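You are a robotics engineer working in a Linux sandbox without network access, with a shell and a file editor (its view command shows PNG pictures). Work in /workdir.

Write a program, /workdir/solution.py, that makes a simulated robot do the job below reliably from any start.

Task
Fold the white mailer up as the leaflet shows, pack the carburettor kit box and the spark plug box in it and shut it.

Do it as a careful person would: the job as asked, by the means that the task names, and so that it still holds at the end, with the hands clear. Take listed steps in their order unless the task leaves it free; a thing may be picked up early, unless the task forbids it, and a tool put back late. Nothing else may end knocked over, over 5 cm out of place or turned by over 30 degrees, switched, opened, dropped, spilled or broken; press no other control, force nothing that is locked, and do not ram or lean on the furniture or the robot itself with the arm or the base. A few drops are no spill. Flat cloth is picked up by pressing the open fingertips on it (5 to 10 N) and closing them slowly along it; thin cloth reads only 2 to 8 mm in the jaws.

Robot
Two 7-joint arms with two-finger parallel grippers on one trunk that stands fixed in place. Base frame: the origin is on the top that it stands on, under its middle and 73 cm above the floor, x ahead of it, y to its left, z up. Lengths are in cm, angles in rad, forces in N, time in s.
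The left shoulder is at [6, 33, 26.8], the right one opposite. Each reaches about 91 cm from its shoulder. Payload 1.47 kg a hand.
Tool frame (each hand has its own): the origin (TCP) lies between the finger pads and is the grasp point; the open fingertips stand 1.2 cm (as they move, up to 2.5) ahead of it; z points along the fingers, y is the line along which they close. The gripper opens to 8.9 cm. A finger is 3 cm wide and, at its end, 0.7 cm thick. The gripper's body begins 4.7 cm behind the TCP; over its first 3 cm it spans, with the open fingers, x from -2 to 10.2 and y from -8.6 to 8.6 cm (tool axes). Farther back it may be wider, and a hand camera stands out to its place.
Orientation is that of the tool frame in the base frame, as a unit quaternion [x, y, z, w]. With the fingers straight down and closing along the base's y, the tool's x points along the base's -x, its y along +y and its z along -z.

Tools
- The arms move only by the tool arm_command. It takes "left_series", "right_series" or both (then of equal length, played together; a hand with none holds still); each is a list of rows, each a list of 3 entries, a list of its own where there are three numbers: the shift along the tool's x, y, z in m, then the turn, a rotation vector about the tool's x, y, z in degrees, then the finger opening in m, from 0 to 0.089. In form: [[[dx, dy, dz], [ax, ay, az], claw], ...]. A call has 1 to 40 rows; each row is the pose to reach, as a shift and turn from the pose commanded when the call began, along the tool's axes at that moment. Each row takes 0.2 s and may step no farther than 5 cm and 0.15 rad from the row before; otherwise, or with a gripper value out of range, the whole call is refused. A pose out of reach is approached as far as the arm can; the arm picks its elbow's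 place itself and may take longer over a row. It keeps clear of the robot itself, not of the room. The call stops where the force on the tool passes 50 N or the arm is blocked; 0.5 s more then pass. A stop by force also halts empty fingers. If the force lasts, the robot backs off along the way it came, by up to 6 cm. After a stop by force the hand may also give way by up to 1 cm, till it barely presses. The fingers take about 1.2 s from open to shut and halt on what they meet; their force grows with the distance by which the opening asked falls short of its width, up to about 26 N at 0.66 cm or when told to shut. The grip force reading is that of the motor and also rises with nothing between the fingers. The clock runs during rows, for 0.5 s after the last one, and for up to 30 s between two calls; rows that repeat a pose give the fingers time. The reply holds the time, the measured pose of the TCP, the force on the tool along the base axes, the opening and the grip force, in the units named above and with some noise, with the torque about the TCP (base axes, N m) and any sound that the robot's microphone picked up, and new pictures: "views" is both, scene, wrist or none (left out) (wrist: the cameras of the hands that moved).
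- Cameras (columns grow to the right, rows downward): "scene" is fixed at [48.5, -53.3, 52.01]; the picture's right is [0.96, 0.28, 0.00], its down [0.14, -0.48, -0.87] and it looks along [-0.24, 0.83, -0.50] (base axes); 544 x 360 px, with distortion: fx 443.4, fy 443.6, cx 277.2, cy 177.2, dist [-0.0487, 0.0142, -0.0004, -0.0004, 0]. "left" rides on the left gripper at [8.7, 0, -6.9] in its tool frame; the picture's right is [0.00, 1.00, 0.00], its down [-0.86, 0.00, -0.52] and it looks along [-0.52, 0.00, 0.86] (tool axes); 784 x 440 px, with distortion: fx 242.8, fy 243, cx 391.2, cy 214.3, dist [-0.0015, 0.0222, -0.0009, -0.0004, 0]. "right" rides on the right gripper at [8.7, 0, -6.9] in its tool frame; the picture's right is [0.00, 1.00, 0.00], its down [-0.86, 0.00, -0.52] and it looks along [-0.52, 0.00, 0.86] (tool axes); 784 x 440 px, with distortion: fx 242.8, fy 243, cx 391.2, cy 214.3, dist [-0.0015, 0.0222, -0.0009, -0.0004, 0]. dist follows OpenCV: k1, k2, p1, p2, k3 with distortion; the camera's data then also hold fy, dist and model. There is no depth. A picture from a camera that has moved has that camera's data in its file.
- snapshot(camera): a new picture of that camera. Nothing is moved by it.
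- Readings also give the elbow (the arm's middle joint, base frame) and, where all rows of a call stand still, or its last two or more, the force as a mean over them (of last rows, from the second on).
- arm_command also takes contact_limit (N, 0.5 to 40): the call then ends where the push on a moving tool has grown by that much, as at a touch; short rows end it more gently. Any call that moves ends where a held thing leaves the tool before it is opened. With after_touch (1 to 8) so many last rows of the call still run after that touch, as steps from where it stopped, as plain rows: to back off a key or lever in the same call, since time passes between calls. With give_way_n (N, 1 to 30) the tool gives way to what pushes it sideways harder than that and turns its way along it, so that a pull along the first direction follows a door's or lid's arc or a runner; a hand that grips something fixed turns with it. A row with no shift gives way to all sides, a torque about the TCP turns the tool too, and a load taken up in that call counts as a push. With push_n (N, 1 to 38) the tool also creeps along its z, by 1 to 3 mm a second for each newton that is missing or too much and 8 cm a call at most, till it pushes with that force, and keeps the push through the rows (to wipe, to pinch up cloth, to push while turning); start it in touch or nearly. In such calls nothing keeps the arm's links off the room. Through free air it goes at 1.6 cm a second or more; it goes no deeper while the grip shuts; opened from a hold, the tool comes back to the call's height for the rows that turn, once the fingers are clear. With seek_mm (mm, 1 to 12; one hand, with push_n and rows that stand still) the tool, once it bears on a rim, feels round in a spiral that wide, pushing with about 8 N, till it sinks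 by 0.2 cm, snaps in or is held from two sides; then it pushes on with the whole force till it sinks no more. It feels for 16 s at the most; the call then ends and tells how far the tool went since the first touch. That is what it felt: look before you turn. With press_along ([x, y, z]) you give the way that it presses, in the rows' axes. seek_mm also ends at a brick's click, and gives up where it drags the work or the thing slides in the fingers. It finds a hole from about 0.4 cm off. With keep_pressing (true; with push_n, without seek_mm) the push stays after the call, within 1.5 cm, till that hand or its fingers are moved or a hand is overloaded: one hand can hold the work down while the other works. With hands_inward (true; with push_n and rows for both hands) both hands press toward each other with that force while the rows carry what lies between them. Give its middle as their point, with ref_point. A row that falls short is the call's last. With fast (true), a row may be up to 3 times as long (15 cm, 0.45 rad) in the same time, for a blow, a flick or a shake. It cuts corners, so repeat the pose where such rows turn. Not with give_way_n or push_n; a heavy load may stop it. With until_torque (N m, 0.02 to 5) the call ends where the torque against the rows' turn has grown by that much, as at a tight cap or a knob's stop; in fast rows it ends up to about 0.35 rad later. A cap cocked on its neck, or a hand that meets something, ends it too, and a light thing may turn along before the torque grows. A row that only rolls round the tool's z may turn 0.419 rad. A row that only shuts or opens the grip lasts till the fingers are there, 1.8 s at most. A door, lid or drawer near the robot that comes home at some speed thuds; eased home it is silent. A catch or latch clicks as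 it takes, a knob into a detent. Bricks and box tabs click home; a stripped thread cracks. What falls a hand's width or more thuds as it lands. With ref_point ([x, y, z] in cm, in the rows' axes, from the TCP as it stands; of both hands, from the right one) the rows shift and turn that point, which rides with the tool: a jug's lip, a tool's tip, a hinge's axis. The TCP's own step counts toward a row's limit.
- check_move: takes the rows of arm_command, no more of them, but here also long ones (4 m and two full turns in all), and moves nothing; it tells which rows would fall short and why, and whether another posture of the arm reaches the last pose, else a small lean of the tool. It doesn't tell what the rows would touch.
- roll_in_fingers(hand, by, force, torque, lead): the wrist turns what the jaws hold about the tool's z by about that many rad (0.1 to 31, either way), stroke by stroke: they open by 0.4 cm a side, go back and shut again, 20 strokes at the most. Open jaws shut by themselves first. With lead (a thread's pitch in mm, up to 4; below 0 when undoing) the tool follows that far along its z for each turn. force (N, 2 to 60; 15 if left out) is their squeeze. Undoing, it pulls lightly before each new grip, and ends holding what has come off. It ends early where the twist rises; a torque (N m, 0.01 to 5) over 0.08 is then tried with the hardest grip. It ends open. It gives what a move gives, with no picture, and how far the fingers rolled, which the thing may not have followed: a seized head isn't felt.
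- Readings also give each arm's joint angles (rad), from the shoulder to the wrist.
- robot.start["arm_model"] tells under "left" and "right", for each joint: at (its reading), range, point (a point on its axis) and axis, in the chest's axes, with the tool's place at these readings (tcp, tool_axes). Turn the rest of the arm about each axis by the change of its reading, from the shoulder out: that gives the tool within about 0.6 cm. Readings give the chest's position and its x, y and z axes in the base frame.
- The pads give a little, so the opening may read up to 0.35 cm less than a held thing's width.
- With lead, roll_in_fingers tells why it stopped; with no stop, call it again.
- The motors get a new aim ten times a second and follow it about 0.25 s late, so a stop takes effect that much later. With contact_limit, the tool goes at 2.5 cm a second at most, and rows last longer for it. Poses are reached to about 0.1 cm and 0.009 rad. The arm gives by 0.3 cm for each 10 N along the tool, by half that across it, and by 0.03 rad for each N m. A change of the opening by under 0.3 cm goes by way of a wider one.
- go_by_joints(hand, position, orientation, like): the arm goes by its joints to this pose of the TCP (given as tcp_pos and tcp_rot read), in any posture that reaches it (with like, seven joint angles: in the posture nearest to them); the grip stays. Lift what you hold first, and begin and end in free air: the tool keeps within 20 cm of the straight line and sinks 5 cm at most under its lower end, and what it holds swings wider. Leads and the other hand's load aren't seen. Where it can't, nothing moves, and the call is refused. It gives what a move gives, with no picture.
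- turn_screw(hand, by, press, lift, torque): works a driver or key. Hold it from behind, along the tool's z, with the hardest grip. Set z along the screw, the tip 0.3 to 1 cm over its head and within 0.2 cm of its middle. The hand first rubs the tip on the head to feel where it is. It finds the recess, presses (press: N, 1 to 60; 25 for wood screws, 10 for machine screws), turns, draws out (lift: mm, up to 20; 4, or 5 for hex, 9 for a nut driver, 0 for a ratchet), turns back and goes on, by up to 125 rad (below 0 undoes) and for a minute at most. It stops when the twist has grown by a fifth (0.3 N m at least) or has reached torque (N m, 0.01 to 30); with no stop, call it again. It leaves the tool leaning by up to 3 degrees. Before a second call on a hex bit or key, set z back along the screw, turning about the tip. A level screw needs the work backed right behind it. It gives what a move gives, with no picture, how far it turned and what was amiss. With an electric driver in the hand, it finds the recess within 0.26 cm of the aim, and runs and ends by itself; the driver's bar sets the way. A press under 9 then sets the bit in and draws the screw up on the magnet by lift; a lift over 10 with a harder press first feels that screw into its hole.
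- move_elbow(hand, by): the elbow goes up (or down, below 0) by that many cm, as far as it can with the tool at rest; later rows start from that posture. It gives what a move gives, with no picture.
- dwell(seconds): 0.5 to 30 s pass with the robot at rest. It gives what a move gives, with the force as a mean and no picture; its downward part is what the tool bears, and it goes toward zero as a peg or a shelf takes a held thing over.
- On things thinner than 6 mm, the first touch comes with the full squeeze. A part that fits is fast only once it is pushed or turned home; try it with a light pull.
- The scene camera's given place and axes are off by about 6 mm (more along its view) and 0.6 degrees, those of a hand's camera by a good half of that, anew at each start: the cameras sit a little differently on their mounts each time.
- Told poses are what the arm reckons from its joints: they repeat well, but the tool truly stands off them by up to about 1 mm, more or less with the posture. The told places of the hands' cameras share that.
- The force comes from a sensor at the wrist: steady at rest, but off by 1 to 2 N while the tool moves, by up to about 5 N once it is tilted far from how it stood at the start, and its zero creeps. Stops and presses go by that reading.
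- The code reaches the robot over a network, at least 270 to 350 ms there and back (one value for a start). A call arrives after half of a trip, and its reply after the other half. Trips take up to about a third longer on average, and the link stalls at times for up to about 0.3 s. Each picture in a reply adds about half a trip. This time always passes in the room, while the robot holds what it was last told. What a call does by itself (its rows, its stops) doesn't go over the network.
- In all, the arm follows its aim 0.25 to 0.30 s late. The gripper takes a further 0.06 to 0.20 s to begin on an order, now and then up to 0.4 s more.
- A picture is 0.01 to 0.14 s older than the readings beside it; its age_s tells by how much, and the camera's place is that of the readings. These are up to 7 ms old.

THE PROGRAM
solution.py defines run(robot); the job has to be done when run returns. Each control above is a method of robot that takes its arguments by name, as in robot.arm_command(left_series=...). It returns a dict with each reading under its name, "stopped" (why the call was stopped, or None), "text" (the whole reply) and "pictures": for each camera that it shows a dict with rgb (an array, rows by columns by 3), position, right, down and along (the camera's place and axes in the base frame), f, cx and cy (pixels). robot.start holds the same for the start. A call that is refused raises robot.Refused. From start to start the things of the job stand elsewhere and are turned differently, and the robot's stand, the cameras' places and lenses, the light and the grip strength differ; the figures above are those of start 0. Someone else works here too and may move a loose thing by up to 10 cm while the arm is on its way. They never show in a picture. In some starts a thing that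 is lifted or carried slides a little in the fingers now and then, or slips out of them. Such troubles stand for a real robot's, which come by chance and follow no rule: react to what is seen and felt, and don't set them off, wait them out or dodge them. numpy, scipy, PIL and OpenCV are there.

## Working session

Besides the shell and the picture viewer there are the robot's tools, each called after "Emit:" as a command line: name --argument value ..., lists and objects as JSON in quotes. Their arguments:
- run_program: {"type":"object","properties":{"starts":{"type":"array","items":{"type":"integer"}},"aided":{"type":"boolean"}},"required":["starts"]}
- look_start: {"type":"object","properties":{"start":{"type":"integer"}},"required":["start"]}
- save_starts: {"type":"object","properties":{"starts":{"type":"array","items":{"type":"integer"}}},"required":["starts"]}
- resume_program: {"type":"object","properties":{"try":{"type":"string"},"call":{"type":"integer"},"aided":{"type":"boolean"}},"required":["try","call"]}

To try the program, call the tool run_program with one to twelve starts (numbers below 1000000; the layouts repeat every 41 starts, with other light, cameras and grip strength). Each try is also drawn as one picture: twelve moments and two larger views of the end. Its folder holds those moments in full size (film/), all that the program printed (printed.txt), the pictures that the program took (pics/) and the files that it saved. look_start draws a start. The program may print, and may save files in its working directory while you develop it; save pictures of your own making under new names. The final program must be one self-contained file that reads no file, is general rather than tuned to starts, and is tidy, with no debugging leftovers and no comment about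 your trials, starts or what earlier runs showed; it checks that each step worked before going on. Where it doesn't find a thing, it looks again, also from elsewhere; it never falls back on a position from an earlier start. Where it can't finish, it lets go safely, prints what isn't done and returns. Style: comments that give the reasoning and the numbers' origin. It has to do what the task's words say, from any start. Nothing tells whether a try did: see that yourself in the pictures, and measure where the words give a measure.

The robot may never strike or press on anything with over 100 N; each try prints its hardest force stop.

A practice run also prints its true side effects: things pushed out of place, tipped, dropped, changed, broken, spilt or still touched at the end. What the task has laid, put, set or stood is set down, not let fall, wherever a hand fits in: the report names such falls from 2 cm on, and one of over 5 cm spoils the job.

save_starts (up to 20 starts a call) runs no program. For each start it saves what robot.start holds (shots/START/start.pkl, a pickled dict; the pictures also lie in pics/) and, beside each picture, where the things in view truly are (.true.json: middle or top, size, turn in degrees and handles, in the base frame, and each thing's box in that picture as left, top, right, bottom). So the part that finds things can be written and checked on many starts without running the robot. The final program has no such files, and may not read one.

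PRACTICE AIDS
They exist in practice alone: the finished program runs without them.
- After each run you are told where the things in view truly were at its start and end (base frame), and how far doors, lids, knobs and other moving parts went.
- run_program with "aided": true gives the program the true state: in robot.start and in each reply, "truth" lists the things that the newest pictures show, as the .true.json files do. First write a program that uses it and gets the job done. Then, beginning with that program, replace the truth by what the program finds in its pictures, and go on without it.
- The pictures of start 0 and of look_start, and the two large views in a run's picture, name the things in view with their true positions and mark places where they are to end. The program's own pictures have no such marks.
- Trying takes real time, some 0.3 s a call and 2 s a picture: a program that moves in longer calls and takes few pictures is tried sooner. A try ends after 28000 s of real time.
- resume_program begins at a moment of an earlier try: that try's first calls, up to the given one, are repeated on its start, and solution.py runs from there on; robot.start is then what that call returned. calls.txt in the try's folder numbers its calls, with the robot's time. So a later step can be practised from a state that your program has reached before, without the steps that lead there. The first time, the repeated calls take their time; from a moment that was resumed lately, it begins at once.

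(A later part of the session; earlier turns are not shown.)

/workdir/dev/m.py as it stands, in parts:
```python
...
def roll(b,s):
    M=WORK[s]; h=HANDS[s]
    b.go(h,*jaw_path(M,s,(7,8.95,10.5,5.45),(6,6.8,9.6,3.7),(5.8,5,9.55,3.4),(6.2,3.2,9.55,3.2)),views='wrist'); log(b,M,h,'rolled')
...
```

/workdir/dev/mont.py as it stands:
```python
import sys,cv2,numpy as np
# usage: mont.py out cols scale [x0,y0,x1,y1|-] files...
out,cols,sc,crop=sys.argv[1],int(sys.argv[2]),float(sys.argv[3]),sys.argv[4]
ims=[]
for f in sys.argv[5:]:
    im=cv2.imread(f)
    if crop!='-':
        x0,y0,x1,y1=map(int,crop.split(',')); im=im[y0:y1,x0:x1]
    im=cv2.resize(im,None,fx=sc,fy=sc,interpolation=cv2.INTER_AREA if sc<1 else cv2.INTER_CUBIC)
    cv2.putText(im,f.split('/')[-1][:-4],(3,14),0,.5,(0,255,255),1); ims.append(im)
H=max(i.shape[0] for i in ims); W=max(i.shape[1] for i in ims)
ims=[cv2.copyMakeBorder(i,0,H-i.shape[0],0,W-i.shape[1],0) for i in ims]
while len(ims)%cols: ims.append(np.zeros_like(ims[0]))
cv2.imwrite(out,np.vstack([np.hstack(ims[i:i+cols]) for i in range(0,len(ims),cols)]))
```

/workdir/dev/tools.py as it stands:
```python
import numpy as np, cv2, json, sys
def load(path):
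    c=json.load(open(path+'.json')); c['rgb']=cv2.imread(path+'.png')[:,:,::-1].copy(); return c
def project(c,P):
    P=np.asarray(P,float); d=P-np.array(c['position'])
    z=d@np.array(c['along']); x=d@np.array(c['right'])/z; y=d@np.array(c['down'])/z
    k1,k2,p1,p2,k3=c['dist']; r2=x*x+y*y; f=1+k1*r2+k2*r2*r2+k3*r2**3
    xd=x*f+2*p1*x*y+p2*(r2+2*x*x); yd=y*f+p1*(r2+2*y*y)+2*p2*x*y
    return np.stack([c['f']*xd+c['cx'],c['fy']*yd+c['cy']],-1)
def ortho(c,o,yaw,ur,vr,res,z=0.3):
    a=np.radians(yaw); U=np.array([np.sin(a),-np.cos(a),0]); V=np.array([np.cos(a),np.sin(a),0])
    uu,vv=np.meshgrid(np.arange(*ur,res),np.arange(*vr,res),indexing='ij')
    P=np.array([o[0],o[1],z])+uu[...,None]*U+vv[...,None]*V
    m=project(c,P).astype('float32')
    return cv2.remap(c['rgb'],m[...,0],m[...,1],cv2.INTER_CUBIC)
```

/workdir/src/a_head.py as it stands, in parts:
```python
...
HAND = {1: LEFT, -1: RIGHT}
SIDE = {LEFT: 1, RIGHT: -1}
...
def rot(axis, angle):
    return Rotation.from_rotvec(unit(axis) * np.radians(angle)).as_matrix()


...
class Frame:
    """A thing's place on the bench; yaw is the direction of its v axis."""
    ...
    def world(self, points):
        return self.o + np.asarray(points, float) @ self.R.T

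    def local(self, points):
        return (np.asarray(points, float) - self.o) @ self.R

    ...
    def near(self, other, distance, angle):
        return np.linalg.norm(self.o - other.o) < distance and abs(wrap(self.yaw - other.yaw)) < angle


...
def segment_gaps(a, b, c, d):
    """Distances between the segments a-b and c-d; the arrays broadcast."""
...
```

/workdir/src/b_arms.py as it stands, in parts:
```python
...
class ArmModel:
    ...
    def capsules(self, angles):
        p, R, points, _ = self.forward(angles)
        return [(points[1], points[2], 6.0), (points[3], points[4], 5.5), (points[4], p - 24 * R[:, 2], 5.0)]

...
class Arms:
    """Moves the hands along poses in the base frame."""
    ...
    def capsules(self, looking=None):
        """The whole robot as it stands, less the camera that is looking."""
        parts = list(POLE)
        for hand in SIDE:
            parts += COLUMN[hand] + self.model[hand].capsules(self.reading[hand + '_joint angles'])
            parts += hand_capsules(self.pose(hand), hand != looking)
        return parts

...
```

Emit:
run_program --starts '[10,35,32]' --aided true

```text
start 10: the program crashed; ended at 47 s after 25 calls; force stops 0; side effects: none; picture: runs/055_start10/film.png
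truly, at the start (base frame, cm): white mailer middle [14.8, -1.2, 0.2], turned -80.0 degrees; carburettor kit box middle [21.2, -31.5, 0.9], turned 37.0 degrees; white mailer inside top [15.2, -1.1, 0.3], turned -80.0 degrees; spark plug box middle [23.3, 43.3, 1.1], turned 4.0 degrees; leaflet middle [51.9, 5.0, 13.3], turned -85.0 degrees; white mailer right lid wing middle [32.8, -8.7, 0.2], turned to 0.0 degrees (shut 90.0, open 0.0); white mailer tuck flap middle [38.7, 2.9, 0.2], turned to -0.0 degrees (shut 90.0, open 0.0); white mailer right back ear middle [24.8, -10.9, 0.2], turned to 0.0 degrees (shut 90.0, open 0.0); white mailer lid middle [31.0, 1.6, 0.2], turned to -0.0 degrees (shut 90.0, open 0.0); white mailer left lid wing middle [29.2, 12.0, 0.2], turned to 0.0 degrees (shut 90.0, open 0.0); white mailer back wall middle [23.0, 0.2, 0.2], turned to -0.0 degrees (shut 90.0, open 0.0); white mailer right wall top middle [17.6, -17.0, 0.2], turned to -0.0 degrees (shut 90.0, open 0.0); white mailer right inner wall middle [18.2, -20.3, 0.2], turned to -0.0 degrees (shut 90.0, open 0.0); white mailer right outer wall middle [17.0, -13.5, 0.2], turned to -0.0 degrees (shut 90.0, open 0.0); white mailer left back ear middle [21.0, 11.3, 0.2], turned to 0.0 degrees (shut 90.0, open 0.0); grease tin middle [67.0, -39.0, 3.1], turned -90.0 degrees
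truly, at the end (base frame, cm): white mailer middle [14.8, -1.3, 0.2], turned -80.0 degrees; carburettor kit box middle [21.2, -31.5, 0.9], turned 37.0 degrees; white mailer inside top [15.2, -1.3, 0.3], turned -80.0 degrees; spark plug box middle [23.3, 43.3, 1.1], turned 4.0 degrees; white mailer back wall middle [23.0, 0.1, 0.2], turned to -0.0 degrees (shut 90.0, open 0.0); white mailer front wall middle [6.6, -2.7, 0.2], turned to 0.0 degrees (shut 90.0, open 0.0); white mailer left outer wall middle [12.7, 11.0, 0.2], turned to 0.0 degrees (shut 90.0, open 0.0); white mailer right outer wall middle [16.9, -13.7, 0.2], turned to -0.0 degrees (shut 90.0, open 0.0); white mailer left back ear middle [20.9, 11.1, 0.2], turned to 0.0 degrees (shut 90.0, open 0.0); white mailer left front ear middle [4.9, 8.4, 0.2], turned to 0.0 degrees (shut 90.0, open 0.0); white mailer right back ear middle [24.7, -11.1, 0.2], turned to 0.0 degrees (shut 90.0, open 0.0); white mailer right front ear middle [8.6, -13.8, 0.2], turned to 0.0 degrees (shut 90.0, open 0.0); white mailer left wall top middle [12.1, 14.4, 0.2], turned to -0.0 degrees (shut 90.0, open 0.0); white mailer right wall top middle [17.5, -17.1, 0.2], turned to -0.0 degrees (shut 90.0, open 0.0); white mailer lid middle [31.0, 1.4, 0.2], turned to 0.0 degrees (shut 90.0, open 0.0); white mailer left inner wall middle [11.5, 17.8, 0.2], turned to -0.0 degrees (shut 90.0, open 0.0)
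truly, parts that move: white mailer right lid wing turns from 90 (shut) to 0 (open) degrees: 0 at the start, 0 to 0 on the way, 0 at the end; white mailer tuck flap turns from 90 (shut) to 0 (open) degrees: -0 at the start, -0 to -0 on the way, -0 at the end; white mailer right back ear turns from 90 (shut) to 0 (open) degrees: 0 at the start, 0 to 0 on the way, 0 at the end; white mailer lid turns from 90 (shut) to 0 (open) degrees: -0 at the start, -0 to -0 on the way, 0 at the end; white mailer left lid wing turns from 90 (shut) to 0 (open) degrees: 0 at the start, 0 to 0 on the way, 0 at the end; white mailer back wall turns from 90 (shut) to 0 (open) degrees: -0 at the start, -0 to -0 on the way, -0 at the end; white mailer right wall top turns from 90 (shut) to 0 (open) degrees: -0 at the start, -0 to -0 on the way, -0 at the end; white mailer right inner wall turns from 90 (shut) to 0 (open) degrees: -0 at the start, -0 to -0 on the way, -0 at the end
[14.8, -1.2, 0.2] -80.0
left 270 0.47
left 180 0.49
right 90 0.44
right 180 0.47
F 7.7 [1.  1.1 9.1] want [14.8 -1.2  0. ] -110.0 got [14.8, -1.3, 0.2] -80.0
Traceback (most recent call last):
  File "solution.py", line 345, in run
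    a.travel(h,P(14)); a.go(h,P(2),P(1),WAIT); f0=a.force(h)[2]; a.go(h,P(0),WAIT,WAIT,step=.3); f1=a.force(h)[2]-f0
    ~~~~~~~~^^^^^^^^^
  File "solution.py", line 313, in travel
    raise Failed(f'the {hand} hand cannot go to {np.round(pose.p)}: {refusal}') from None
<run_path>.Failed: the right hand cannot go to [13. 11. 16.]: it found no way there; nothing moved

start 35: the program ran to its end; ended at 65 s after 35 calls; force stops 0; side effects: none; picture: runs/055_start35/film.png
truly, at the start (base frame, cm): white mailer middle [15.6, 7.8, 0.2], turned 62.0 degrees; carburettor kit box middle [18.0, 49.0, 0.9], turned -85.0 degrees; white mailer inside top [15.3, 8.0, 0.3], turned 62.0 degrees; spark plug box middle [18.8, -28.4, 1.1], turned 137.0 degrees; blue t-shirt middle [-3.3, 65.3, 4.8], its own corners (two of the hem, then the upper outer ends) [[-12.7, 64.4, 0.8], [-2.3, 67.2, 0.6], [-11.4, 52.4, 1.6], [-10.2, 71.2, 0.5]], the middle of its top edge [7.7, 62.0, 0.9], 12% lying open; washing basket middle [-2.5, 63.0, 4.3], turned 90.0 degrees; white mailer right front ear middle [28.1, 13.9, 0.2], turned to -0.0 degrees (shut 90.0, open 0.0); white mailer front wall middle [22.9, 3.9, 0.2], turned to 0.0 degrees (shut 90.0, open 0.0); white mailer right wall top middle [23.1, 21.9, 0.2], turned to -0.0 degrees (shut 90.0, open 0.0); white mailer right outer wall middle [21.5, 18.8, 0.2], turned to -0.0 degrees (shut 90.0, open 0.0); white mailer right inner wall middle [24.7, 24.9, 0.2], turned to -0.0 degrees (shut 90.0, open 0.0); white mailer left front ear middle [17.5, -6.0, 0.2], turned to -0.0 degrees (shut 90.0, open 0.0)
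truly, at the end (base frame, cm): white mailer middle [17.7, 7.9, 0.2], turned 62.0 degrees; carburettor kit box middle [18.0, 49.0, 0.9], turned -85.0 degrees; white mailer inside top [17.3, 8.1, 0.3], turned 62.0 degrees; spark plug box middle [18.8, -28.4, 1.1], turned 137.0 degrees; white mailer front wall middle [24.9, 4.0, 0.2], turned to 0.0 degrees (shut 90.0, open 0.0); white mailer back wall middle [10.3, 11.8, 0.2], turned to 0.0 degrees (shut 90.0, open 0.0); white mailer right outer wall middle [23.6, 18.9, 0.2], turned to 0.0 degrees (shut 90.0, open 0.0); white mailer right front ear middle [30.2, 13.9, 0.2], turned to 0.0 degrees (shut 90.0, open 0.0); white mailer left front ear middle [19.5, -5.9, 0.2], turned to 0.0 degrees (shut 90.0, open 0.0); white mailer left outer wall middle [11.7, -3.1, 0.2], turned to 0.0 degrees (shut 90.0, open 0.0); white mailer right back ear middle [15.8, 21.7, 0.2], turned to 0.1 degrees (shut 90.0, open 0.0); white mailer right wall top middle [25.3, 22.0, 0.2], turned to 0.0 degrees (shut 90.0, open 0.0); white mailer left back ear middle [5.1, 1.9, 0.2], turned to 0.0 degrees (shut 90.0, open 0.0); white mailer left wall top middle [10.1, -6.2, 0.2], turned to -0.0 degrees (shut 90.0, open 0.0); white mailer right inner wall middle [26.9, 24.9, 0.2], turned to 0.0 degrees (shut 90.0, open 0.0); white mailer lid middle [3.2, 15.7, 0.2], turned to -0.0 degrees (shut 90.0, open 0.0)
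truly, parts that move: white mailer right front ear turns from 90 (shut) to 0 (open) degrees: -0 at the start, -0 to -0 on the way, 0 at the end; white mailer front wall turns from 90 (shut) to 0 (open) degrees: 0 at the start, 0 to 0.1 on the way, 0 at the end; white mailer right wall top turns from 90 (shut) to 0 (open) degrees: -0 at the start, -0 to -0 on the way, 0 at the end; white mailer right outer wall turns from 90 (shut) to 0 (open) degrees: -0 at the start, -0 to -0 on the way, 0 at the end; white mailer right inner wall turns from 90 (shut) to 0 (open) degrees: -0 at the start, -0 to -0 on the way, 0 at the end; white mailer left front ear turns from 90 (shut) to 0 (open) degrees: -0 at the start, -0 to -0 on the way, 0 at the end; white mailer right back ear turns from 90 (shut) to 0 (open) degrees: 0 at the start, 0 to 0.1 on the way, 0.1 at the end; white mailer right lid wing turns from 90 (shut) to 0 (open) degrees: 0 at the start, 0 to 0 on the way, 0 at the end
[15.6, 7.8, 0.2] 62.0
left 270 0.27
left 180 0.34
right 90 0.7
right 180 0.61
F 7.4 [2.2 0.9 6.3] want [15.6  7.8  0. ] 32.0 got [15.3, 7.6, 0.2] 61.0
F -0.4 [-0.1  0.1 -0.3] want [19.9  3.1  0. ] 31.0 got [15.3, 7.6, 0.2] 61.0
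F 6.3 [-3.2 -0.8  6.7] want [20.3  7.6  0. ] 61.0 got [17.7, 7.9, 0.2] 62.0

start 32: the program crashed; ended at 47 s after 22 calls; force stops 0; side effects: none; picture: runs/055_start32/film.png
truly, at the start (base frame, cm): white mailer middle [22.5, 28.1, 0.2], turned 71.0 degrees; carburettor kit box middle [21.1, 54.7, 0.9], turned 125.0 degrees; white mailer inside top [22.1, 28.2, 0.3], turned 71.0 degrees; spark plug box middle [15.1, -0.8, 1.1], turned 100.0 degrees; blue t-shirt middle [1.7, 80.3, 4.8], its own corners (two of the hem, then the upper outer ends) [[-7.7, 79.4, 0.8], [2.7, 82.2, 0.6], [-6.4, 67.4, 1.6], [-5.2, 86.2, 0.5]], the middle of its top edge [12.7, 77.0, 0.9], 12% lying open; washing basket middle [2.5, 78.0, 4.3], turned 90.0 degrees; white mailer left front ear middle [26.5, 14.7, 0.2], turned to -0.0 degrees (shut 90.0, open 0.0); white mailer front wall middle [30.3, 25.3, 0.2], turned to 0.0 degrees (shut 90.0, open 0.0); white mailer right lid wing middle [10.5, 43.4, 0.2], turned to 0.0 degrees (shut 90.0, open 0.0); white mailer left wall top middle [17.2, 13.0, 0.2], turned to -0.0 degrees (shut 90.0, open 0.0); white mailer left outer wall middle [18.4, 16.3, 0.2], turned to -0.0 degrees (shut 90.0, open 0.0)
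truly, at the end (base frame, cm): white mailer middle [22.5, 28.0, 0.2], turned 70.0 degrees; carburettor kit box middle [21.1, 54.7, 0.9], turned 125.0 degrees; white mailer inside top [22.1, 28.2, 0.3], turned 70.0 degrees; spark plug box middle [15.1, -0.8, 1.1], turned 100.0 degrees; white mailer back wall middle [14.6, 30.8, 0.2], turned to -0.0 degrees (shut 90.0, open 0.0); white mailer front wall middle [30.3, 25.3, 0.2], turned to 0.0 degrees (shut 90.0, open 0.0); white mailer right outer wall middle [26.6, 39.8, 0.2], turned to 0.0 degrees (shut 90.0, open 0.0); white mailer left outer wall middle [18.3, 16.2, 0.2], turned to 0.0 degrees (shut 90.0, open 0.0); white mailer right back ear middle [18.5, 41.4, 0.2], turned to 0.0 degrees (shut 90.0, open 0.0); white mailer right front ear middle [33.9, 35.9, 0.2], turned to 0.0 degrees (shut 90.0, open 0.0); white mailer left back ear middle [11.0, 20.2, 0.2], turned to 0.0 degrees (shut 90.0, open 0.0); white mailer left front ear middle [26.4, 14.7, 0.2], turned to 0.0 degrees (shut 90.0, open 0.0); white mailer right wall top middle [27.8, 43.1, 0.2], turned to -0.0 degrees (shut 90.0, open 0.0); white mailer left wall top middle [17.1, 13.0, 0.2], turned to -0.0 degrees (shut 90.0, open 0.0); white mailer lid middle [7.0, 33.5, 0.2], turned to -0.0 degrees (shut 90.0, open 0.0); white mailer right inner wall middle [29.0, 46.3, 0.2], turned to -0.0 degrees (shut 90.0, open 0.0)
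truly, parts that move: white mailer left front ear turns from 90 (shut) to 0 (open) degrees: -0 at the start, -0 to -0 on the way, 0 at the end; white mailer front wall turns from 90 (shut) to 0 (open) degrees: 0 at the start, 0 to 0 on the way, 0 at the end; white mailer right lid wing turns from 90 (shut) to 0 (open) degrees: 0 at the start, 0 to 0 on the way, 0 at the end; white mailer left wall top turns from 90 (shut) to 0 (open) degrees: -0 at the start, -0 to -0 on the way, -0 at the end; white mailer left outer wall turns from 90 (shut) to 0 (open) degrees: -0 at the start, -0 to -0 on the way, 0 at the end; white mailer right front ear turns from 90 (shut) to 0 (open) degrees: -0 at the start, -0 to -0 on the way, 0 at the end; white mailer right outer wall turns from 90 (shut) to 0 (open) degrees: -0 at the start, -0 to -0 on the way, 0 at the end; white mailer right wall top turns from 90 (shut) to 0 (open) degrees: -0 at the start, -0 to -0 on the way, -0 at the end
[22.5, 28.1, 0.2] 71.0
left 270 0.23
left 180 0.3
right 90 0.79
right 180 0.65
F 5.2 [ 0.6 -0.4  4.5] want [22.5 28.1  0. ] 41.0 got [22.5, 28.0, 0.2] 70.0
Traceback (most recent call last):
  File "solution.py", line 345, in run
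    a.travel(h,P(14)); a.go(h,P(2),P(1),WAIT); f0=a.force(h)[2]; a.go(h,P(0),WAIT,WAIT,step=.3); f1=a.force(h)[2]-f0
    ~~~~~~~~^^^^^^^^^
  File "solution.py", line 313, in travel
    raise Failed(f'the {hand} hand cannot go to {np.round(pose.p)}: {refusal}') from None
<run_path>.Failed: the right hand cannot go to [18. 16. 16.]: it found no way there; nothing moved
```

```bash
ls /workdir/runs | tail -3; ls /workdir/runs/055*
```

```text
055_start10
055_start32
055_start35
/workdir/runs/055_start10:
calls.txt
data.pkl
film
film.png
pics
printed.txt
solution.py

/workdir/runs/055_start32:
calls.txt
data.pkl
film
film.png
pics
printed.txt
solution.py

/workdir/runs/055_start35:
calls.txt
data.pkl
film
film.png
pics
printed.txt
solution.py
```

```bash
cd /workdir && python dev/mont.py dev/v.png 3 0.75 - $(ls runs/055_start35/pics/*[1-9]_*.png runs/055_start35/pics/0[1-9]0_*.png 2>/dev/null| sort | head -6) $(ls runs/055_start32/pics/*.png | grep -v 000_ | sort | head -3)  $(ls runs/055_start10/pics/*.png | grep -v 000_ | sort | head -3)
```

```text
(no output)
```

View /workdir/dev/v.png

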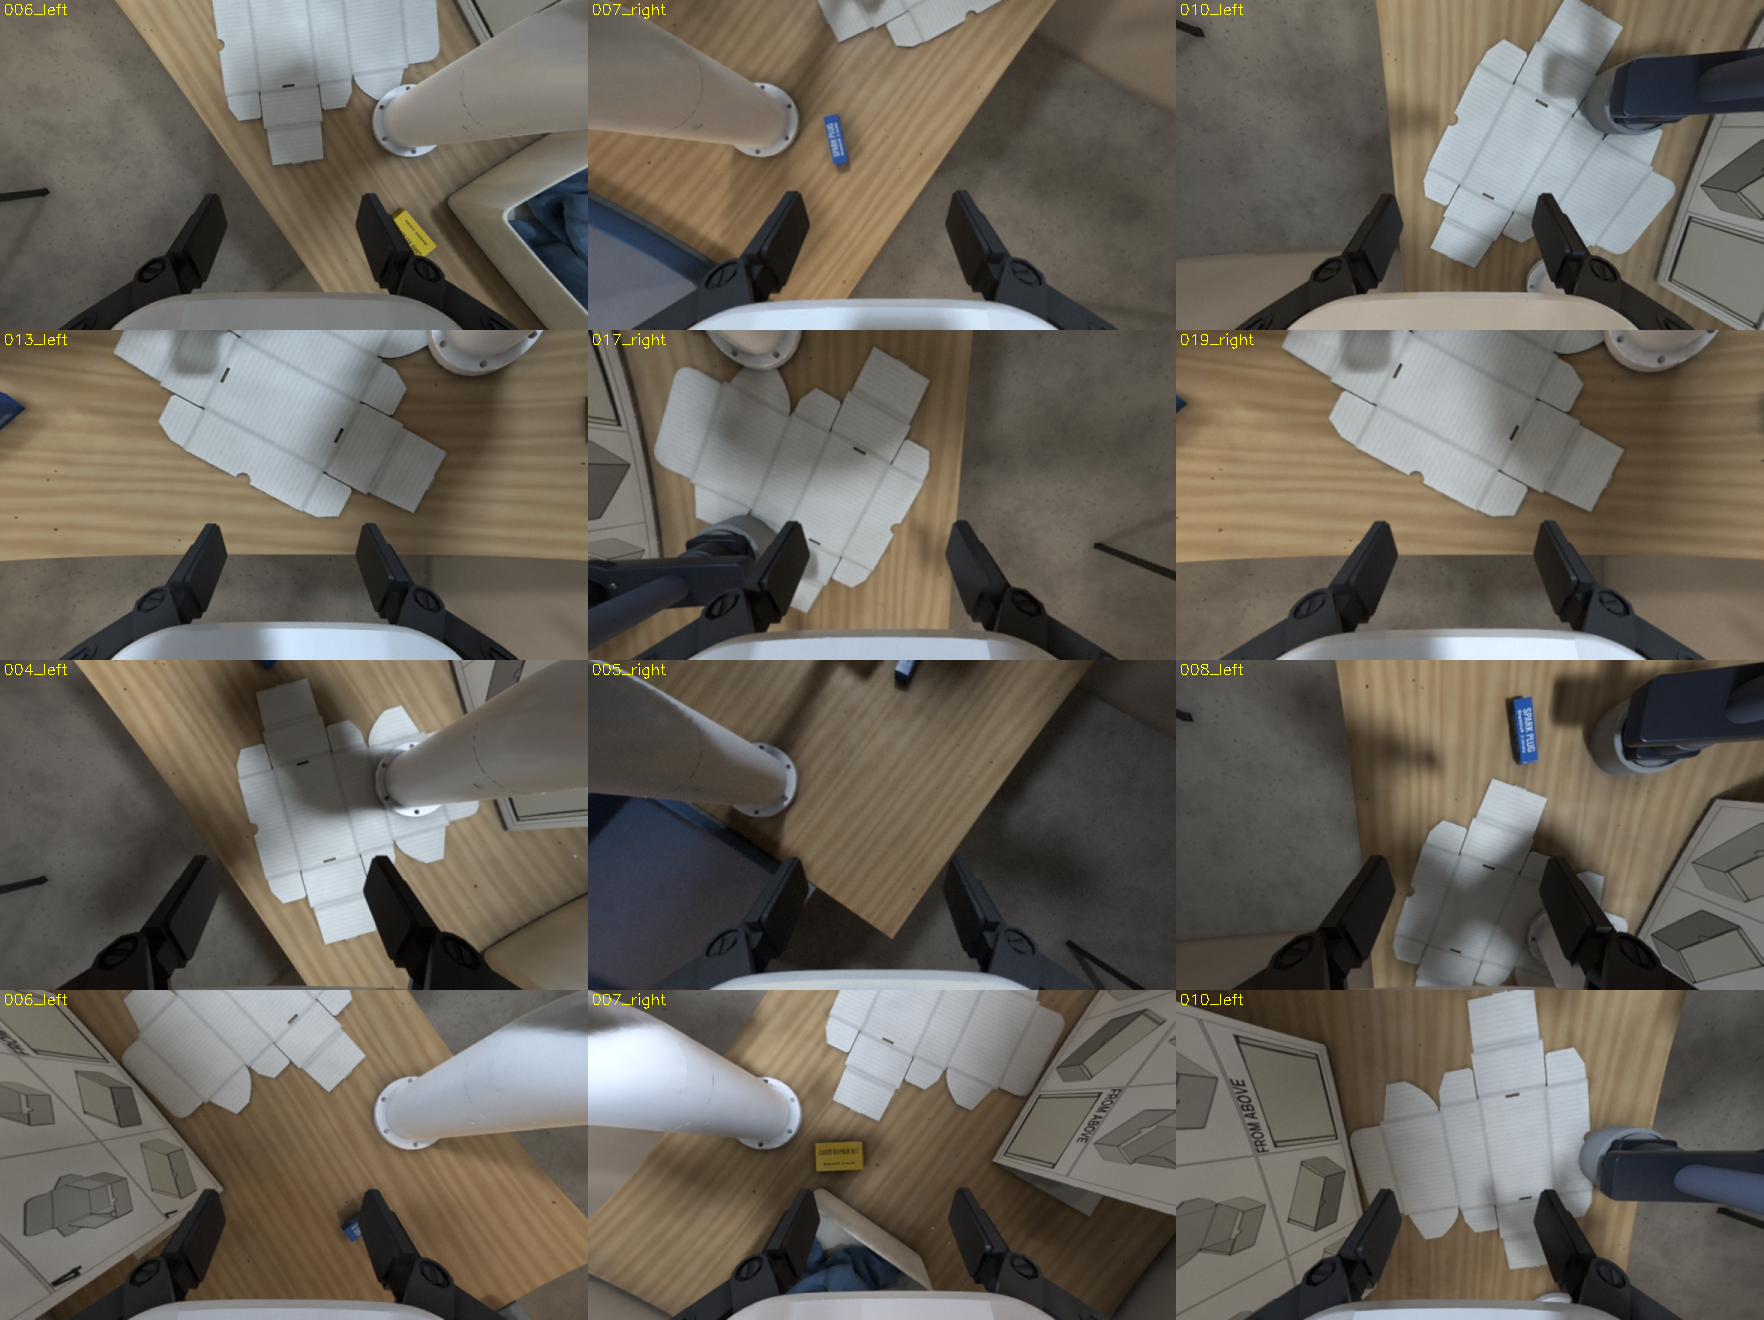

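```bash
cd /workdir && cat > src/c_card.py <<'F'
# ---------------------------------------------------------------- the mailer's shape

# Measured on the flat blank.  The card is 0.3 thick and folds about its middle.
CARD = 0.15                                 # half the thickness
HALF_DEPTH, HALF_WIDTH, HEIGHT = 5.15, 9.3, 6.3
LID_DEPTH, WING_HINGE, EAR_HINGE = 9.95, 8.2, 8.95

Panel = namedtuple('Panel', 'parent outline')       # the outline begins with the hinge


def make_panels():
    def strip(near, far, half):
        return [(near, -half), (near, half), (far, half), (far, -half)]

    panels = {'floor': Panel(None, strip(-HALF_DEPTH, HALF_DEPTH, HALF_WIDTH)),
              'front': Panel('floor', strip(HALF_DEPTH, 11.45, EAR_HINGE)),
              'back': Panel('floor', strip(-HALF_DEPTH, -11.45, EAR_HINGE)),
              'lid': Panel('back', strip(-11.45, -21.4, WING_HINGE)),
              'tuck': Panel('lid', [(-21.4, -7.7), (-21.4, 7.7), (-25.3, 7.7), (-26.6, 7.2), (-27.1, 5.9),
                                    (-27.1, -5.9), (-26.6, -7.2), (-25.3, -7.7)])}
    ear = [(11.3, EAR_HINGE), (5.4, EAR_HINGE), (5.4, 13.6), (9.7, 13.6), (11.2, 11.2)]
    one_side = {'front ear': ('front', ear),
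                'back ear': ('back', [(-u, v) for u, v in ear]),
                'wing': ('lid', [(-20.8, WING_HINGE), (-11.8, WING_HINGE), (-12.2, 10), (-13.6, 11.9), (-16, 13.4), (-19, 13.4)]),
                'outer': ('floor', [(u, v) for v, u in strip(HALF_WIDTH, 15.6, 5.3)]),
                'top': ('outer', [(u, v) for v, u in strip(15.6, 16.25, 4.9)]),
                'inner': ('top', [(u, v) for v, u in strip(16.25, 22.3, 4.7)])}
    for side in HAND:
        for name, (parent, outline) in one_side.items():
            panels[name, side] = Panel(parent if parent in panels else (parent, side), [(u, side * v) for u, v in outline])
    return {name: Panel(parent, np.array([(u, v, CARD) for u, v in outline])) for name, (parent, outline) in panels.items()}


PANELS = make_panels()


def inward_normals(outline):
    normals = np.cross(Z, np.roll(outline, -1, 0) - outline)
    normals /= np.linalg.norm(normals, axis=1)[:, None]
    return normals * np.sign((outline.mean(0) - outline[0]) @ normals[0])


def folded(folds):
    """Each panel's turn and shift in the mailer's frame, for fold angles by panel name."""
    placed = {'floor': (np.eye(3), np.zeros(3))}
    for name, (parent, outline) in list(PANELS.items())[1:]:
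        turn, shift = placed[parent]
        if folds.get(name):
            bend = rot(np.cross(inward_normals(outline)[0], Z), folds[name])
            turn, shift = turn @ bend, turn @ (outline[0] - bend @ outline[0]) + shift
        placed[name] = turn, shift
    return tuple(np.array(column) for column in zip(*placed.values()))


def make_edges():
    """Points every 0.4 cm on the flat blank's cut edges and creases: the panel's number, the
    place, the direction into the panel, and for a crease the number of the panel beyond."""
    names, rows = list(PANELS), []
    hinges = np.array([panel.outline[:2] for panel in list(PANELS.values())[1:]])
    for number, (parent, outline) in enumerate(PANELS.values()):
        for corner, (a, b, inward) in enumerate(zip(outline, np.roll(outline, -1, 0), inward_normals(outline))):
            count = int(np.linalg.norm(b - a) / 0.4)
            for point in a + (b - a) * (np.arange(count)[:, None] + 0.5) / count:
                if parent and corner == 0:
                    rows.append((number, point, inward, names.index(parent)))
                elif segment_gaps(point, point, hinges[:, 0], hinges[:, 1]).min() > 0.1:
                    in_notch = point[0] > 11.4 and abs(point[1]) < 1.1
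                    rows += [] if in_notch else [(number, point, inward, -1)]
    return tuple(np.array(column) for column in zip(*rows))


EDGE_PANEL, EDGE_POINT, EDGE_INWARD, EDGE_BEYOND = make_edges()


def turned(turns, vectors):
    return np.einsum('nij,nj->ni', turns, vectors)


def edge_points(folds):
    turns, shifts = folded(folds)
    return turned(turns[EDGE_PANEL], EDGE_POINT) + shifts[EDGE_PANEL]


def edges_seen_from(eye, folds):
    """The edges that show from a place in the mailer's frame: their numbers, the offset from
    the card's middle to the line that is seen, the direction across that line toward the
    card, and whether the card ends there (else it is a ridge between two faces)."""
    turns, shifts = folded(folds)
    points = edge_points(folds)
    inward, normal = turned(turns[EDGE_PANEL], EDGE_INWARD), turns[EDGE_PANEL][:, :, 2]
    beyond = turned(turns[EDGE_BEYOND], -EDGE_INWARD)
    ray = eye - points
    ray /= np.linalg.norm(ray, axis=1)[:, None]
    across = np.cross(ray, np.cross(normal, inward))
    across /= np.linalg.norm(across, axis=1)[:, None]
    across *= np.sign((across * inward).sum(1))[:, None]

    crease = EDGE_BEYOND >= 0
    rim = crease & ((across * beyond).sum(1) > 0)
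    bisector = inward + beyond
    bend = np.linalg.norm(bisector, axis=1)
    face = np.where(crease[:, None], bisector / (bend[:, None] + 1e-9), normal)
    offset = CARD * np.where(rim[:, None], -across, face * np.sign((face * ray).sum(1))[:, None])
    shows = np.where(crease, bend > 0.5, (across * inward).sum(1) > 0.15)

    for turn, shift, panel in zip(turns, shifts, PANELS.values()):
        start, way = (points + offset - shift) @ turn, ray @ turn
        run = (CARD - start[:, 2]) / (way[:, 2] + 1e-9)
        normals = inward_normals(panel.outline)
        inside = ((start + run[:, None] * way) @ normals.T - (panel.outline * normals).sum(1)).min(1)
        shows &= (run < 0.2) | (inside < -0.1)
    return np.flatnonzero(shows), offset[shows], across[shows], (~crease | rim)[shows]


F
cat > src/d_eyes.py <<'F'
# ---------------------------------------------------------------- seeing the mailer

class View:
    """A hand camera's picture.  `error` is how the camera truly sits off its told place:
    a shift (cm) and a turn (degrees) along its own axes."""

    def __init__(self, hand, picture, robot_parts, error):
        self.hand, self.picture, self.error = hand, picture, error
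        self.parts = [np.array(column, float) for column in zip(*robot_parts)]
        self.told_axes = np.column_stack([picture['right'], picture['down'], picture['along']])
        # Logarithms make an edge as strong in the shade as in the light.  The card is hardly
        # ever as warm in colour as the bench, whichever of them is brighter.
        colour = np.log(picture['rgb'].astype(np.float32) + 8)
        self.light = cv2.GaussianBlur(colour.mean(2), (0, 0), 0.7)
        self.warmth = cv2.GaussianBlur(colour[:, :, 0] - colour[:, :, 2], (0, 0), 0.9)

    @property
    def eye(self):
        return self.picture['position'] + self.told_axes @ self.error[:3]

    def project(self, points, error=None):
        error = self.error if error is None else error
        seen = ((points - self.picture['position']) @ self.told_axes - error[:3]) \
            @ Rotation.from_rotvec(error[3:], degrees=True).as_matrix()
        depth = np.maximum(seen[..., 2], 0.1)
        x, y = np.clip(seen[..., 0] / depth, -2, 2), np.clip(seen[..., 1] / depth, -2, 2)
        k1, k2, p1, p2, k3 = self.picture['dist']
        r2 = x * x + y * y
        bulge = 1 + r2 * (k1 + r2 * (k2 + r2 * k3))
        return np.stack([self.picture['cx'] + self.picture['f'] * (x * bulge + 2 * p1 * x * y + p2 * (r2 + 2 * x * x)),
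                         self.picture['cy'] + self.picture['fy'] * (y * bulge + 2 * p2 * x * y + p1 * (r2 + 2 * y * y))], -1)

    def inside(self, pixels):
        return ((pixels > 3) & (pixels < np.array(self.light.shape[::-1]) - 4)).all(-1)

    def sees(self, points):
        """Whether the points are in the picture with no part of the robot before them."""
        a, b, radius = self.parts
        return self.inside(self.project(points)) & (segment_gaps(points[:, None], self.eye, a, b) > radius).all(1)

    @staticmethod
    def sample(image, pixels):
        return map_coordinates(image, [pixels[..., 1], pixels[..., 0]], order=1, mode='nearest')


class Mailer(Frame):
    """Where the mailer is, how it is folded, and the share of its edges that were seen so."""

    def __init__(self, x, y, yaw, folds, support=0.0):
        super().__init__(x, y, yaw)
        self.folds, self.support = folds, support

    def changed(self, names, change):
        return Mailer(*self.o[:2] + change[:2], self.yaw + change[2],
                      {**self.folds, **{name: self.folds.get(name, 0) + by for name, by in zip(names, change[3:])}})


def at_frame(frame, folds):
    return Mailer(*frame.o[:2], frame.yaw, dict(folds))


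def contrast(view, inner, outer):
    """How much two points astride an edge look like card and something else, from 0 to 1."""
    def step(image):
        inner_at, outer_at = (np.clip(np.rint(p).astype(int), 0, np.array(image.shape[::-1]) - 1) for p in (inner, outer))
        return image[inner_at[..., 1], inner_at[..., 0]] - image[outer_at[..., 1], outer_at[..., 0]]
    value = np.clip(-step(view.warmth) / 0.4, -0.5, 0.8) + np.clip(step(view.light) / 1.0, 0, 0.2)
    return value * (view.inside(inner) & view.inside(outer))


def search_places(views, mailer, reach, turn, pitch):
    """The three likeliest places on a grid within `reach` cm and `turn` degrees."""
    shifts = np.arange(-reach, reach + 0.01, pitch)
    shifts = np.stack(np.meshgrid(shifts, shifts, [0.0]), -1).reshape(-1, 1, 3)
    yaws = mailer.yaw + np.arange(-turn, turn + 0.01, 3 * pitch)
    scores = np.zeros((len(yaws), len(shifts)))
    for view in views:
        numbers, offset, across, ends = edges_seen_from(mailer.local(view.eye), mailer.folds)
        keep = np.flatnonzero(ends)[::int(3 * pitch) + 1]
        points, across = (edge_points(mailer.folds)[numbers] + offset)[keep], across[keep] * 0.8 * pitch
        for row, yaw in enumerate(yaws):
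            frame = Frame(*mailer.o[:2], yaw)
            inner, outer = (view.project(frame.world(points + s * across) + shifts) for s in (1, -1))
            scores[row] += contrast(view, inner, outer).sum(1)
    found = []
    for index in np.argsort(-scores, axis=None)[:200]:
        row, column = np.unravel_index(index, scores.shape)
        place = Mailer(*(mailer.o + shifts[column, 0])[:2], yaws[row], mailer.folds)
        if len(found) < 3 and not any(place.near(other, 2 * pitch, 7 * pitch) for other in found):
            found.append(place)
    return found


def match_edges(view, mailer, window):
    """Look across each edge that should show, `window` cm either way, for its line in the
    picture.  Gives the edges, the lines' normals (px per cm), the misses (cm) and weights."""
    numbers, offset, across, ends = edges_seen_from(mailer.local(view.eye), mailer.folds)
    points = mailer.world(edge_points(mailer.folds)[numbers] + offset)
    keep = view.sees(points)
    numbers, offset, across, ends, points = (column[keep] for column in (numbers, offset, across, ends, points))
    pixels = view.project(points)
    normal = (view.project(points + 0.1 * across @ mailer.R.T) - pixels) / 0.1
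    along = view.project(points + 0.1 * np.cross(across @ mailer.R.T, points - view.eye) / 20) - pixels
    along /= np.linalg.norm(along, axis=1)[:, None] + 1e-9
    normal -= along * (normal * along).sum(1)[:, None]
    scale = np.linalg.norm(normal, axis=1)[:, None] + 1e-9

    span = np.maximum(window * scale, 2.5)
    grid = np.linspace(-1, 1, 21)
    line = pixels[:, None] + (span * grid)[..., None] * (normal / scale)[:, None]
    half = (np.maximum(1.0, span / 12) * normal / scale)[:, None]
    light, warmth = (sum(view.sample(image, line + half + k * along[:, None]) - view.sample(image, line - half + k * along[:, None])
                         for k in (-2, 0, 2)) / 3 for image in (view.light, view.warmth))
    strength = np.where(ends[:, None], np.hypot(np.maximum(light, -0.5 * light), 1.5 * np.minimum(warmth, 0)), np.abs(light))
    peaks = (strength[:, 1:-1] >= strength[:, :-2]) & (strength[:, 1:-1] >= strength[:, 2:])
    merit = peaks * strength[:, 1:-1] / (strength[:, 1:-1] + 0.1) * np.exp(-grid[1:-1] ** 2 / 2)
    best, row = merit.argmax(1) + 1, np.arange(len(points))
    before, top, after = (strength[row, best + k] for k in (-1, 0, 1))
    peak = grid[best] + 0.05 * np.clip((after - before) / (2 * top - before - after + 1e-9), -1, 1)
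    weight = merit.any(1) * top ** 2 / (top ** 2 + 0.07 ** 2)
    return numbers, offset, normal / scale ** 2, peak * (span / scale)[:, 0], weight


def refine(views, mailer, loose=(), calibrate=False):
    """Fit the place and the `loose` folds to the pictures' edges, in ever narrower windows.
    With `calibrate` the cameras' errors are fitted too, in place."""
    errors = {view.hand: view.error for view in views} if calibrate else {}
    own = 3 + len(loose)
    # The cameras' errors are expected to be about 0.4 cm and 0.4 degrees, as told.
    spread = np.r_[1, 1, 3, [8] * len(loose), [0.4] * 6 * len(errors)]
    for window in (1.0, 0.8, 0.6, 0.4, 0.3, 0.2, 0.2, 0.15):
        nudged = [mailer.changed(loose, change) for change in 0.1 * np.eye(own)]
        shapes = [(place, edge_points(place.folds)) for place in [mailer] + nudged]
        jacobian, misses, weights = [], [], []
        for view in views:
            numbers, offset, normal, miss, weight = match_edges(view, mailer, window)
            points = [place.world(shape[numbers] + offset) for place, shape in shapes]
            moved = [view.project(p) for p in points[1:]]
            moved += [view.project(points[0], view.error + change * (hand == view.hand))
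                      for hand in errors for change in 0.1 * np.eye(6)]
            jacobian.append(((np.array(moved) - view.project(points[0])) * normal).sum(2).T / 0.1)
            misses.append(miss)
            weights.append(weight)
        jacobian, misses, weights = map(np.concatenate, (jacobian, misses, weights))
        change, so_far = np.zeros(len(spread)), np.concatenate([np.zeros(own), *errors.values()])
        for _ in range(5):
            # Neighbouring points share their errors, so each counts as if good to 0.3 cm only.
            trust = weights / (1 + ((misses - jacobian @ change) / (0.35 * window)) ** 2) / 0.3 ** 2
            change = np.linalg.solve((jacobian.T * trust) @ jacobian + np.diag(spread ** -2.0),
                                     jacobian.T @ (trust * misses) - so_far / spread ** 2)
        mailer = mailer.changed(loose, change[:own])
        for error, by in zip(errors.values(), change[own:].reshape(-1, 6)):
            error += by
    mailer.support = (weights * (np.abs(misses - jacobian @ change) < 0.12)).sum() / max(len(weights), 100)
    return mailer


F
cat > dev/vt.py <<'F'
import sys,pickle,time,glob
exec(''.join(open(f).read() for f in sorted(glob.glob('/workdir/src/[a-e]_*.py'))))
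class FakeRobot: pass
START=pickle.load(open('/workdir/shots/31/start.pkl','rb'))
def mkviews(D,err=None):
    r=FakeRobot(); r.start=START; a=Arms(r); err=err or {h:np.zeros(6) for h in SIDE}; out=[]
    for d in D:
        a.reading=d['reading']; out.append(View(d['hand'],d['pic'],a.capsules(d['hand']),err[d['hand']]))
    return out,err
def draw(v,M,sc=1.5,gain=1.0):
    im=np.clip(cv2.resize(v.picture['rgb'][:,:,::-1],None,fx=sc,fy=sc,interpolation=cv2.INTER_CUBIC)*gain,0,255).astype('uint8')
    n,off,nor,miss,w=match_edges(v,M,.2); P=v.project(M.world(edge_points(M.folds)[n]+off))
    for p,m,ww in zip(P,miss,w): cv2.circle(im,tuple(np.rint(((p+.5)*sc-.5)*16).astype(int).tolist()),20,(0,255,0) if ww>.5 and abs(m)<.12 else (0,0,255),-1,cv2.LINE_AA,4)
    return im
def sheet(ims,cols,out='/workdir/dev/v.png'):
    ims=list(ims)
    while len(ims)%cols: ims.append(ims[0]*0)
    cv2.imwrite(out,np.vstack([np.hstack(ims[i:i+cols]) for i in range(0,len(ims),cols)]))
F
cat > dev/t1.py <<'F'
exec(open('/workdir/dev/vt.py').read())
for n in(10,32,35):
    D=pickle.load(open(f'/workdir/runs/055_start{n}/data.pkl','rb'))[:6]; V,err=mkviews(D)
    t=[d['truth']['base'] for d in D if 'base' in d['truth']][0]; t0=time.time()
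    C=search_places(V[2:5:2],Mailer(22,10,90,{}),24,180,2.0); t1=time.time()
    C=[refine(V,search_places(V,c,2,6,.7)[0]) for c in C]; t2=time.time()
    print(n,t['centre'],t['yaw'],[(np.round(c.o[:2],2).tolist(),round(c.yaw,1),round(c.support,2)) for c in C])
    M=max(C,key=lambda c:c.support); M=refine(V,M,calibrate=True); M=refine(V,M,calibrate=True)
    print('  ',np.round(M.o,2),round(M.yaw,2),round(M.support,2),{h:np.round(e,2).tolist() for h,e in err.items()},np.round(np.diff([t0,t1,t2,time.time()]),1))
    print('  single',[(np.round(m.o[:2]-M.o[:2],2).tolist(),round(m.yaw-M.yaw,2)) for m in(refine([v],M) for v in V)])
from tools import ortho
ims=[]
for v in (V[2],V[4]):
    res=.04; uu,vv=np.meshgrid(np.arange(-28.5,13,res),np.arange(-24,24,res),indexing='ij'); m=v.project(M.world(np.stack([uu,vv,0*uu+.3],-1))).astype('float32')
    im=cv2.remap(v.picture['rgb'][:,:,::-1],m[...,0],m[...,1],cv2.INTER_CUBIC)
    for p,b in zip(EDGE_POINT,EDGE_BEYOND): cv2.circle(im,(int(round((p[1]+24)/res)),int(round((p[0]+28.5)/res))),1,(0,0,255) if b<0 else (255,0,0),-1)
    ims.append(im)
sheet(ims[1:],1)
F
cd dev && python t1.py
```

```text
10 [14.8, -1.2, 0.2] -80.0 [([15.01, -1.31], np.float64(-80.3), np.float32(0.4)), ([15.07, -1.32], np.float64(99.7), np.float32(0.35)), ([21.57, -11.17], np.float64(-30.5), np.float32(0.09))]
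   [14.79 -1.23  0.  ] -80.16 0.74 {'left': [0.13, -0.14, -0.17, 0.24, -0.29, -0.19], 'right': [-0.18, -0.24, -0.54, 0.21, 0.27, 0.19]} [1.9 2.8 1.7]
  single [([-0.02, 0.15], np.float64(-0.08)), ([0.01, -0.11], np.float64(0.11)), ([0.01, -0.09], np.float64(-0.04)), ([0.0, -0.17], np.float64(0.03)), ([-0.0, 0.07], np.float64(-0.05)), ([0.0, -0.01], np.float64(0.04))]
32 [22.5, 28.1, 0.2] 71.0 [([22.53, 27.6], np.float64(70.2), np.float32(0.36)), ([22.52, 27.57], np.float64(250.4), np.float32(0.3)), ([21.64, 28.56], np.float64(187.8), np.float32(0.1))]
   [22.55 27.94  0.  ] 70.41 0.76 {'left': [0.19, 0.16, 0.79, 0.22, 0.18, 0.06], 'right': [0.4, 0.01, -0.02, 0.01, 0.02, -0.01]} [1.7 2.5 1.5]
  single [([-0.01, -0.02], np.float64(-0.05)), ([0.0, 0.0], np.float64(0.0)), ([-0.05, -0.15], np.float64(-0.14)), ([-0.01, -0.06], np.float64(-0.02)), ([-0.01, 0.04], np.float64(0.03)), ([0.02, 0.02], np.float64(0.08))]
35 [15.6, 7.8, 0.2] 62.0 [([15.73, 7.5], np.float64(61.5), np.float32(0.32)), ([10.13, 2.32], np.float64(23.3), np.float32(0.08)), ([7.32, 1.54], np.float64(14.9), np.float32(0.08))]
   [15.86  7.75  0.  ] 62.08 0.76 {'left': [0.22, 0.01, -0.48, 0.05, -0.2, 0.18], 'right': [0.32, 0.45, 0.08, 0.05, 0.03, 0.17]} [1.7 2.5 1.5]
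  single [([0.03, 0.04], np.float64(0.04)), ([-0.15, -0.23], np.float64(-0.05)), ([-0.02, -0.08], np.float64(0.02)), ([0.02, 0.01], np.float64(-0.04)), ([-0.01, -0.01], np.float64(0.07)), ([0.07, 0.16], np.float64(-0.08))]
```

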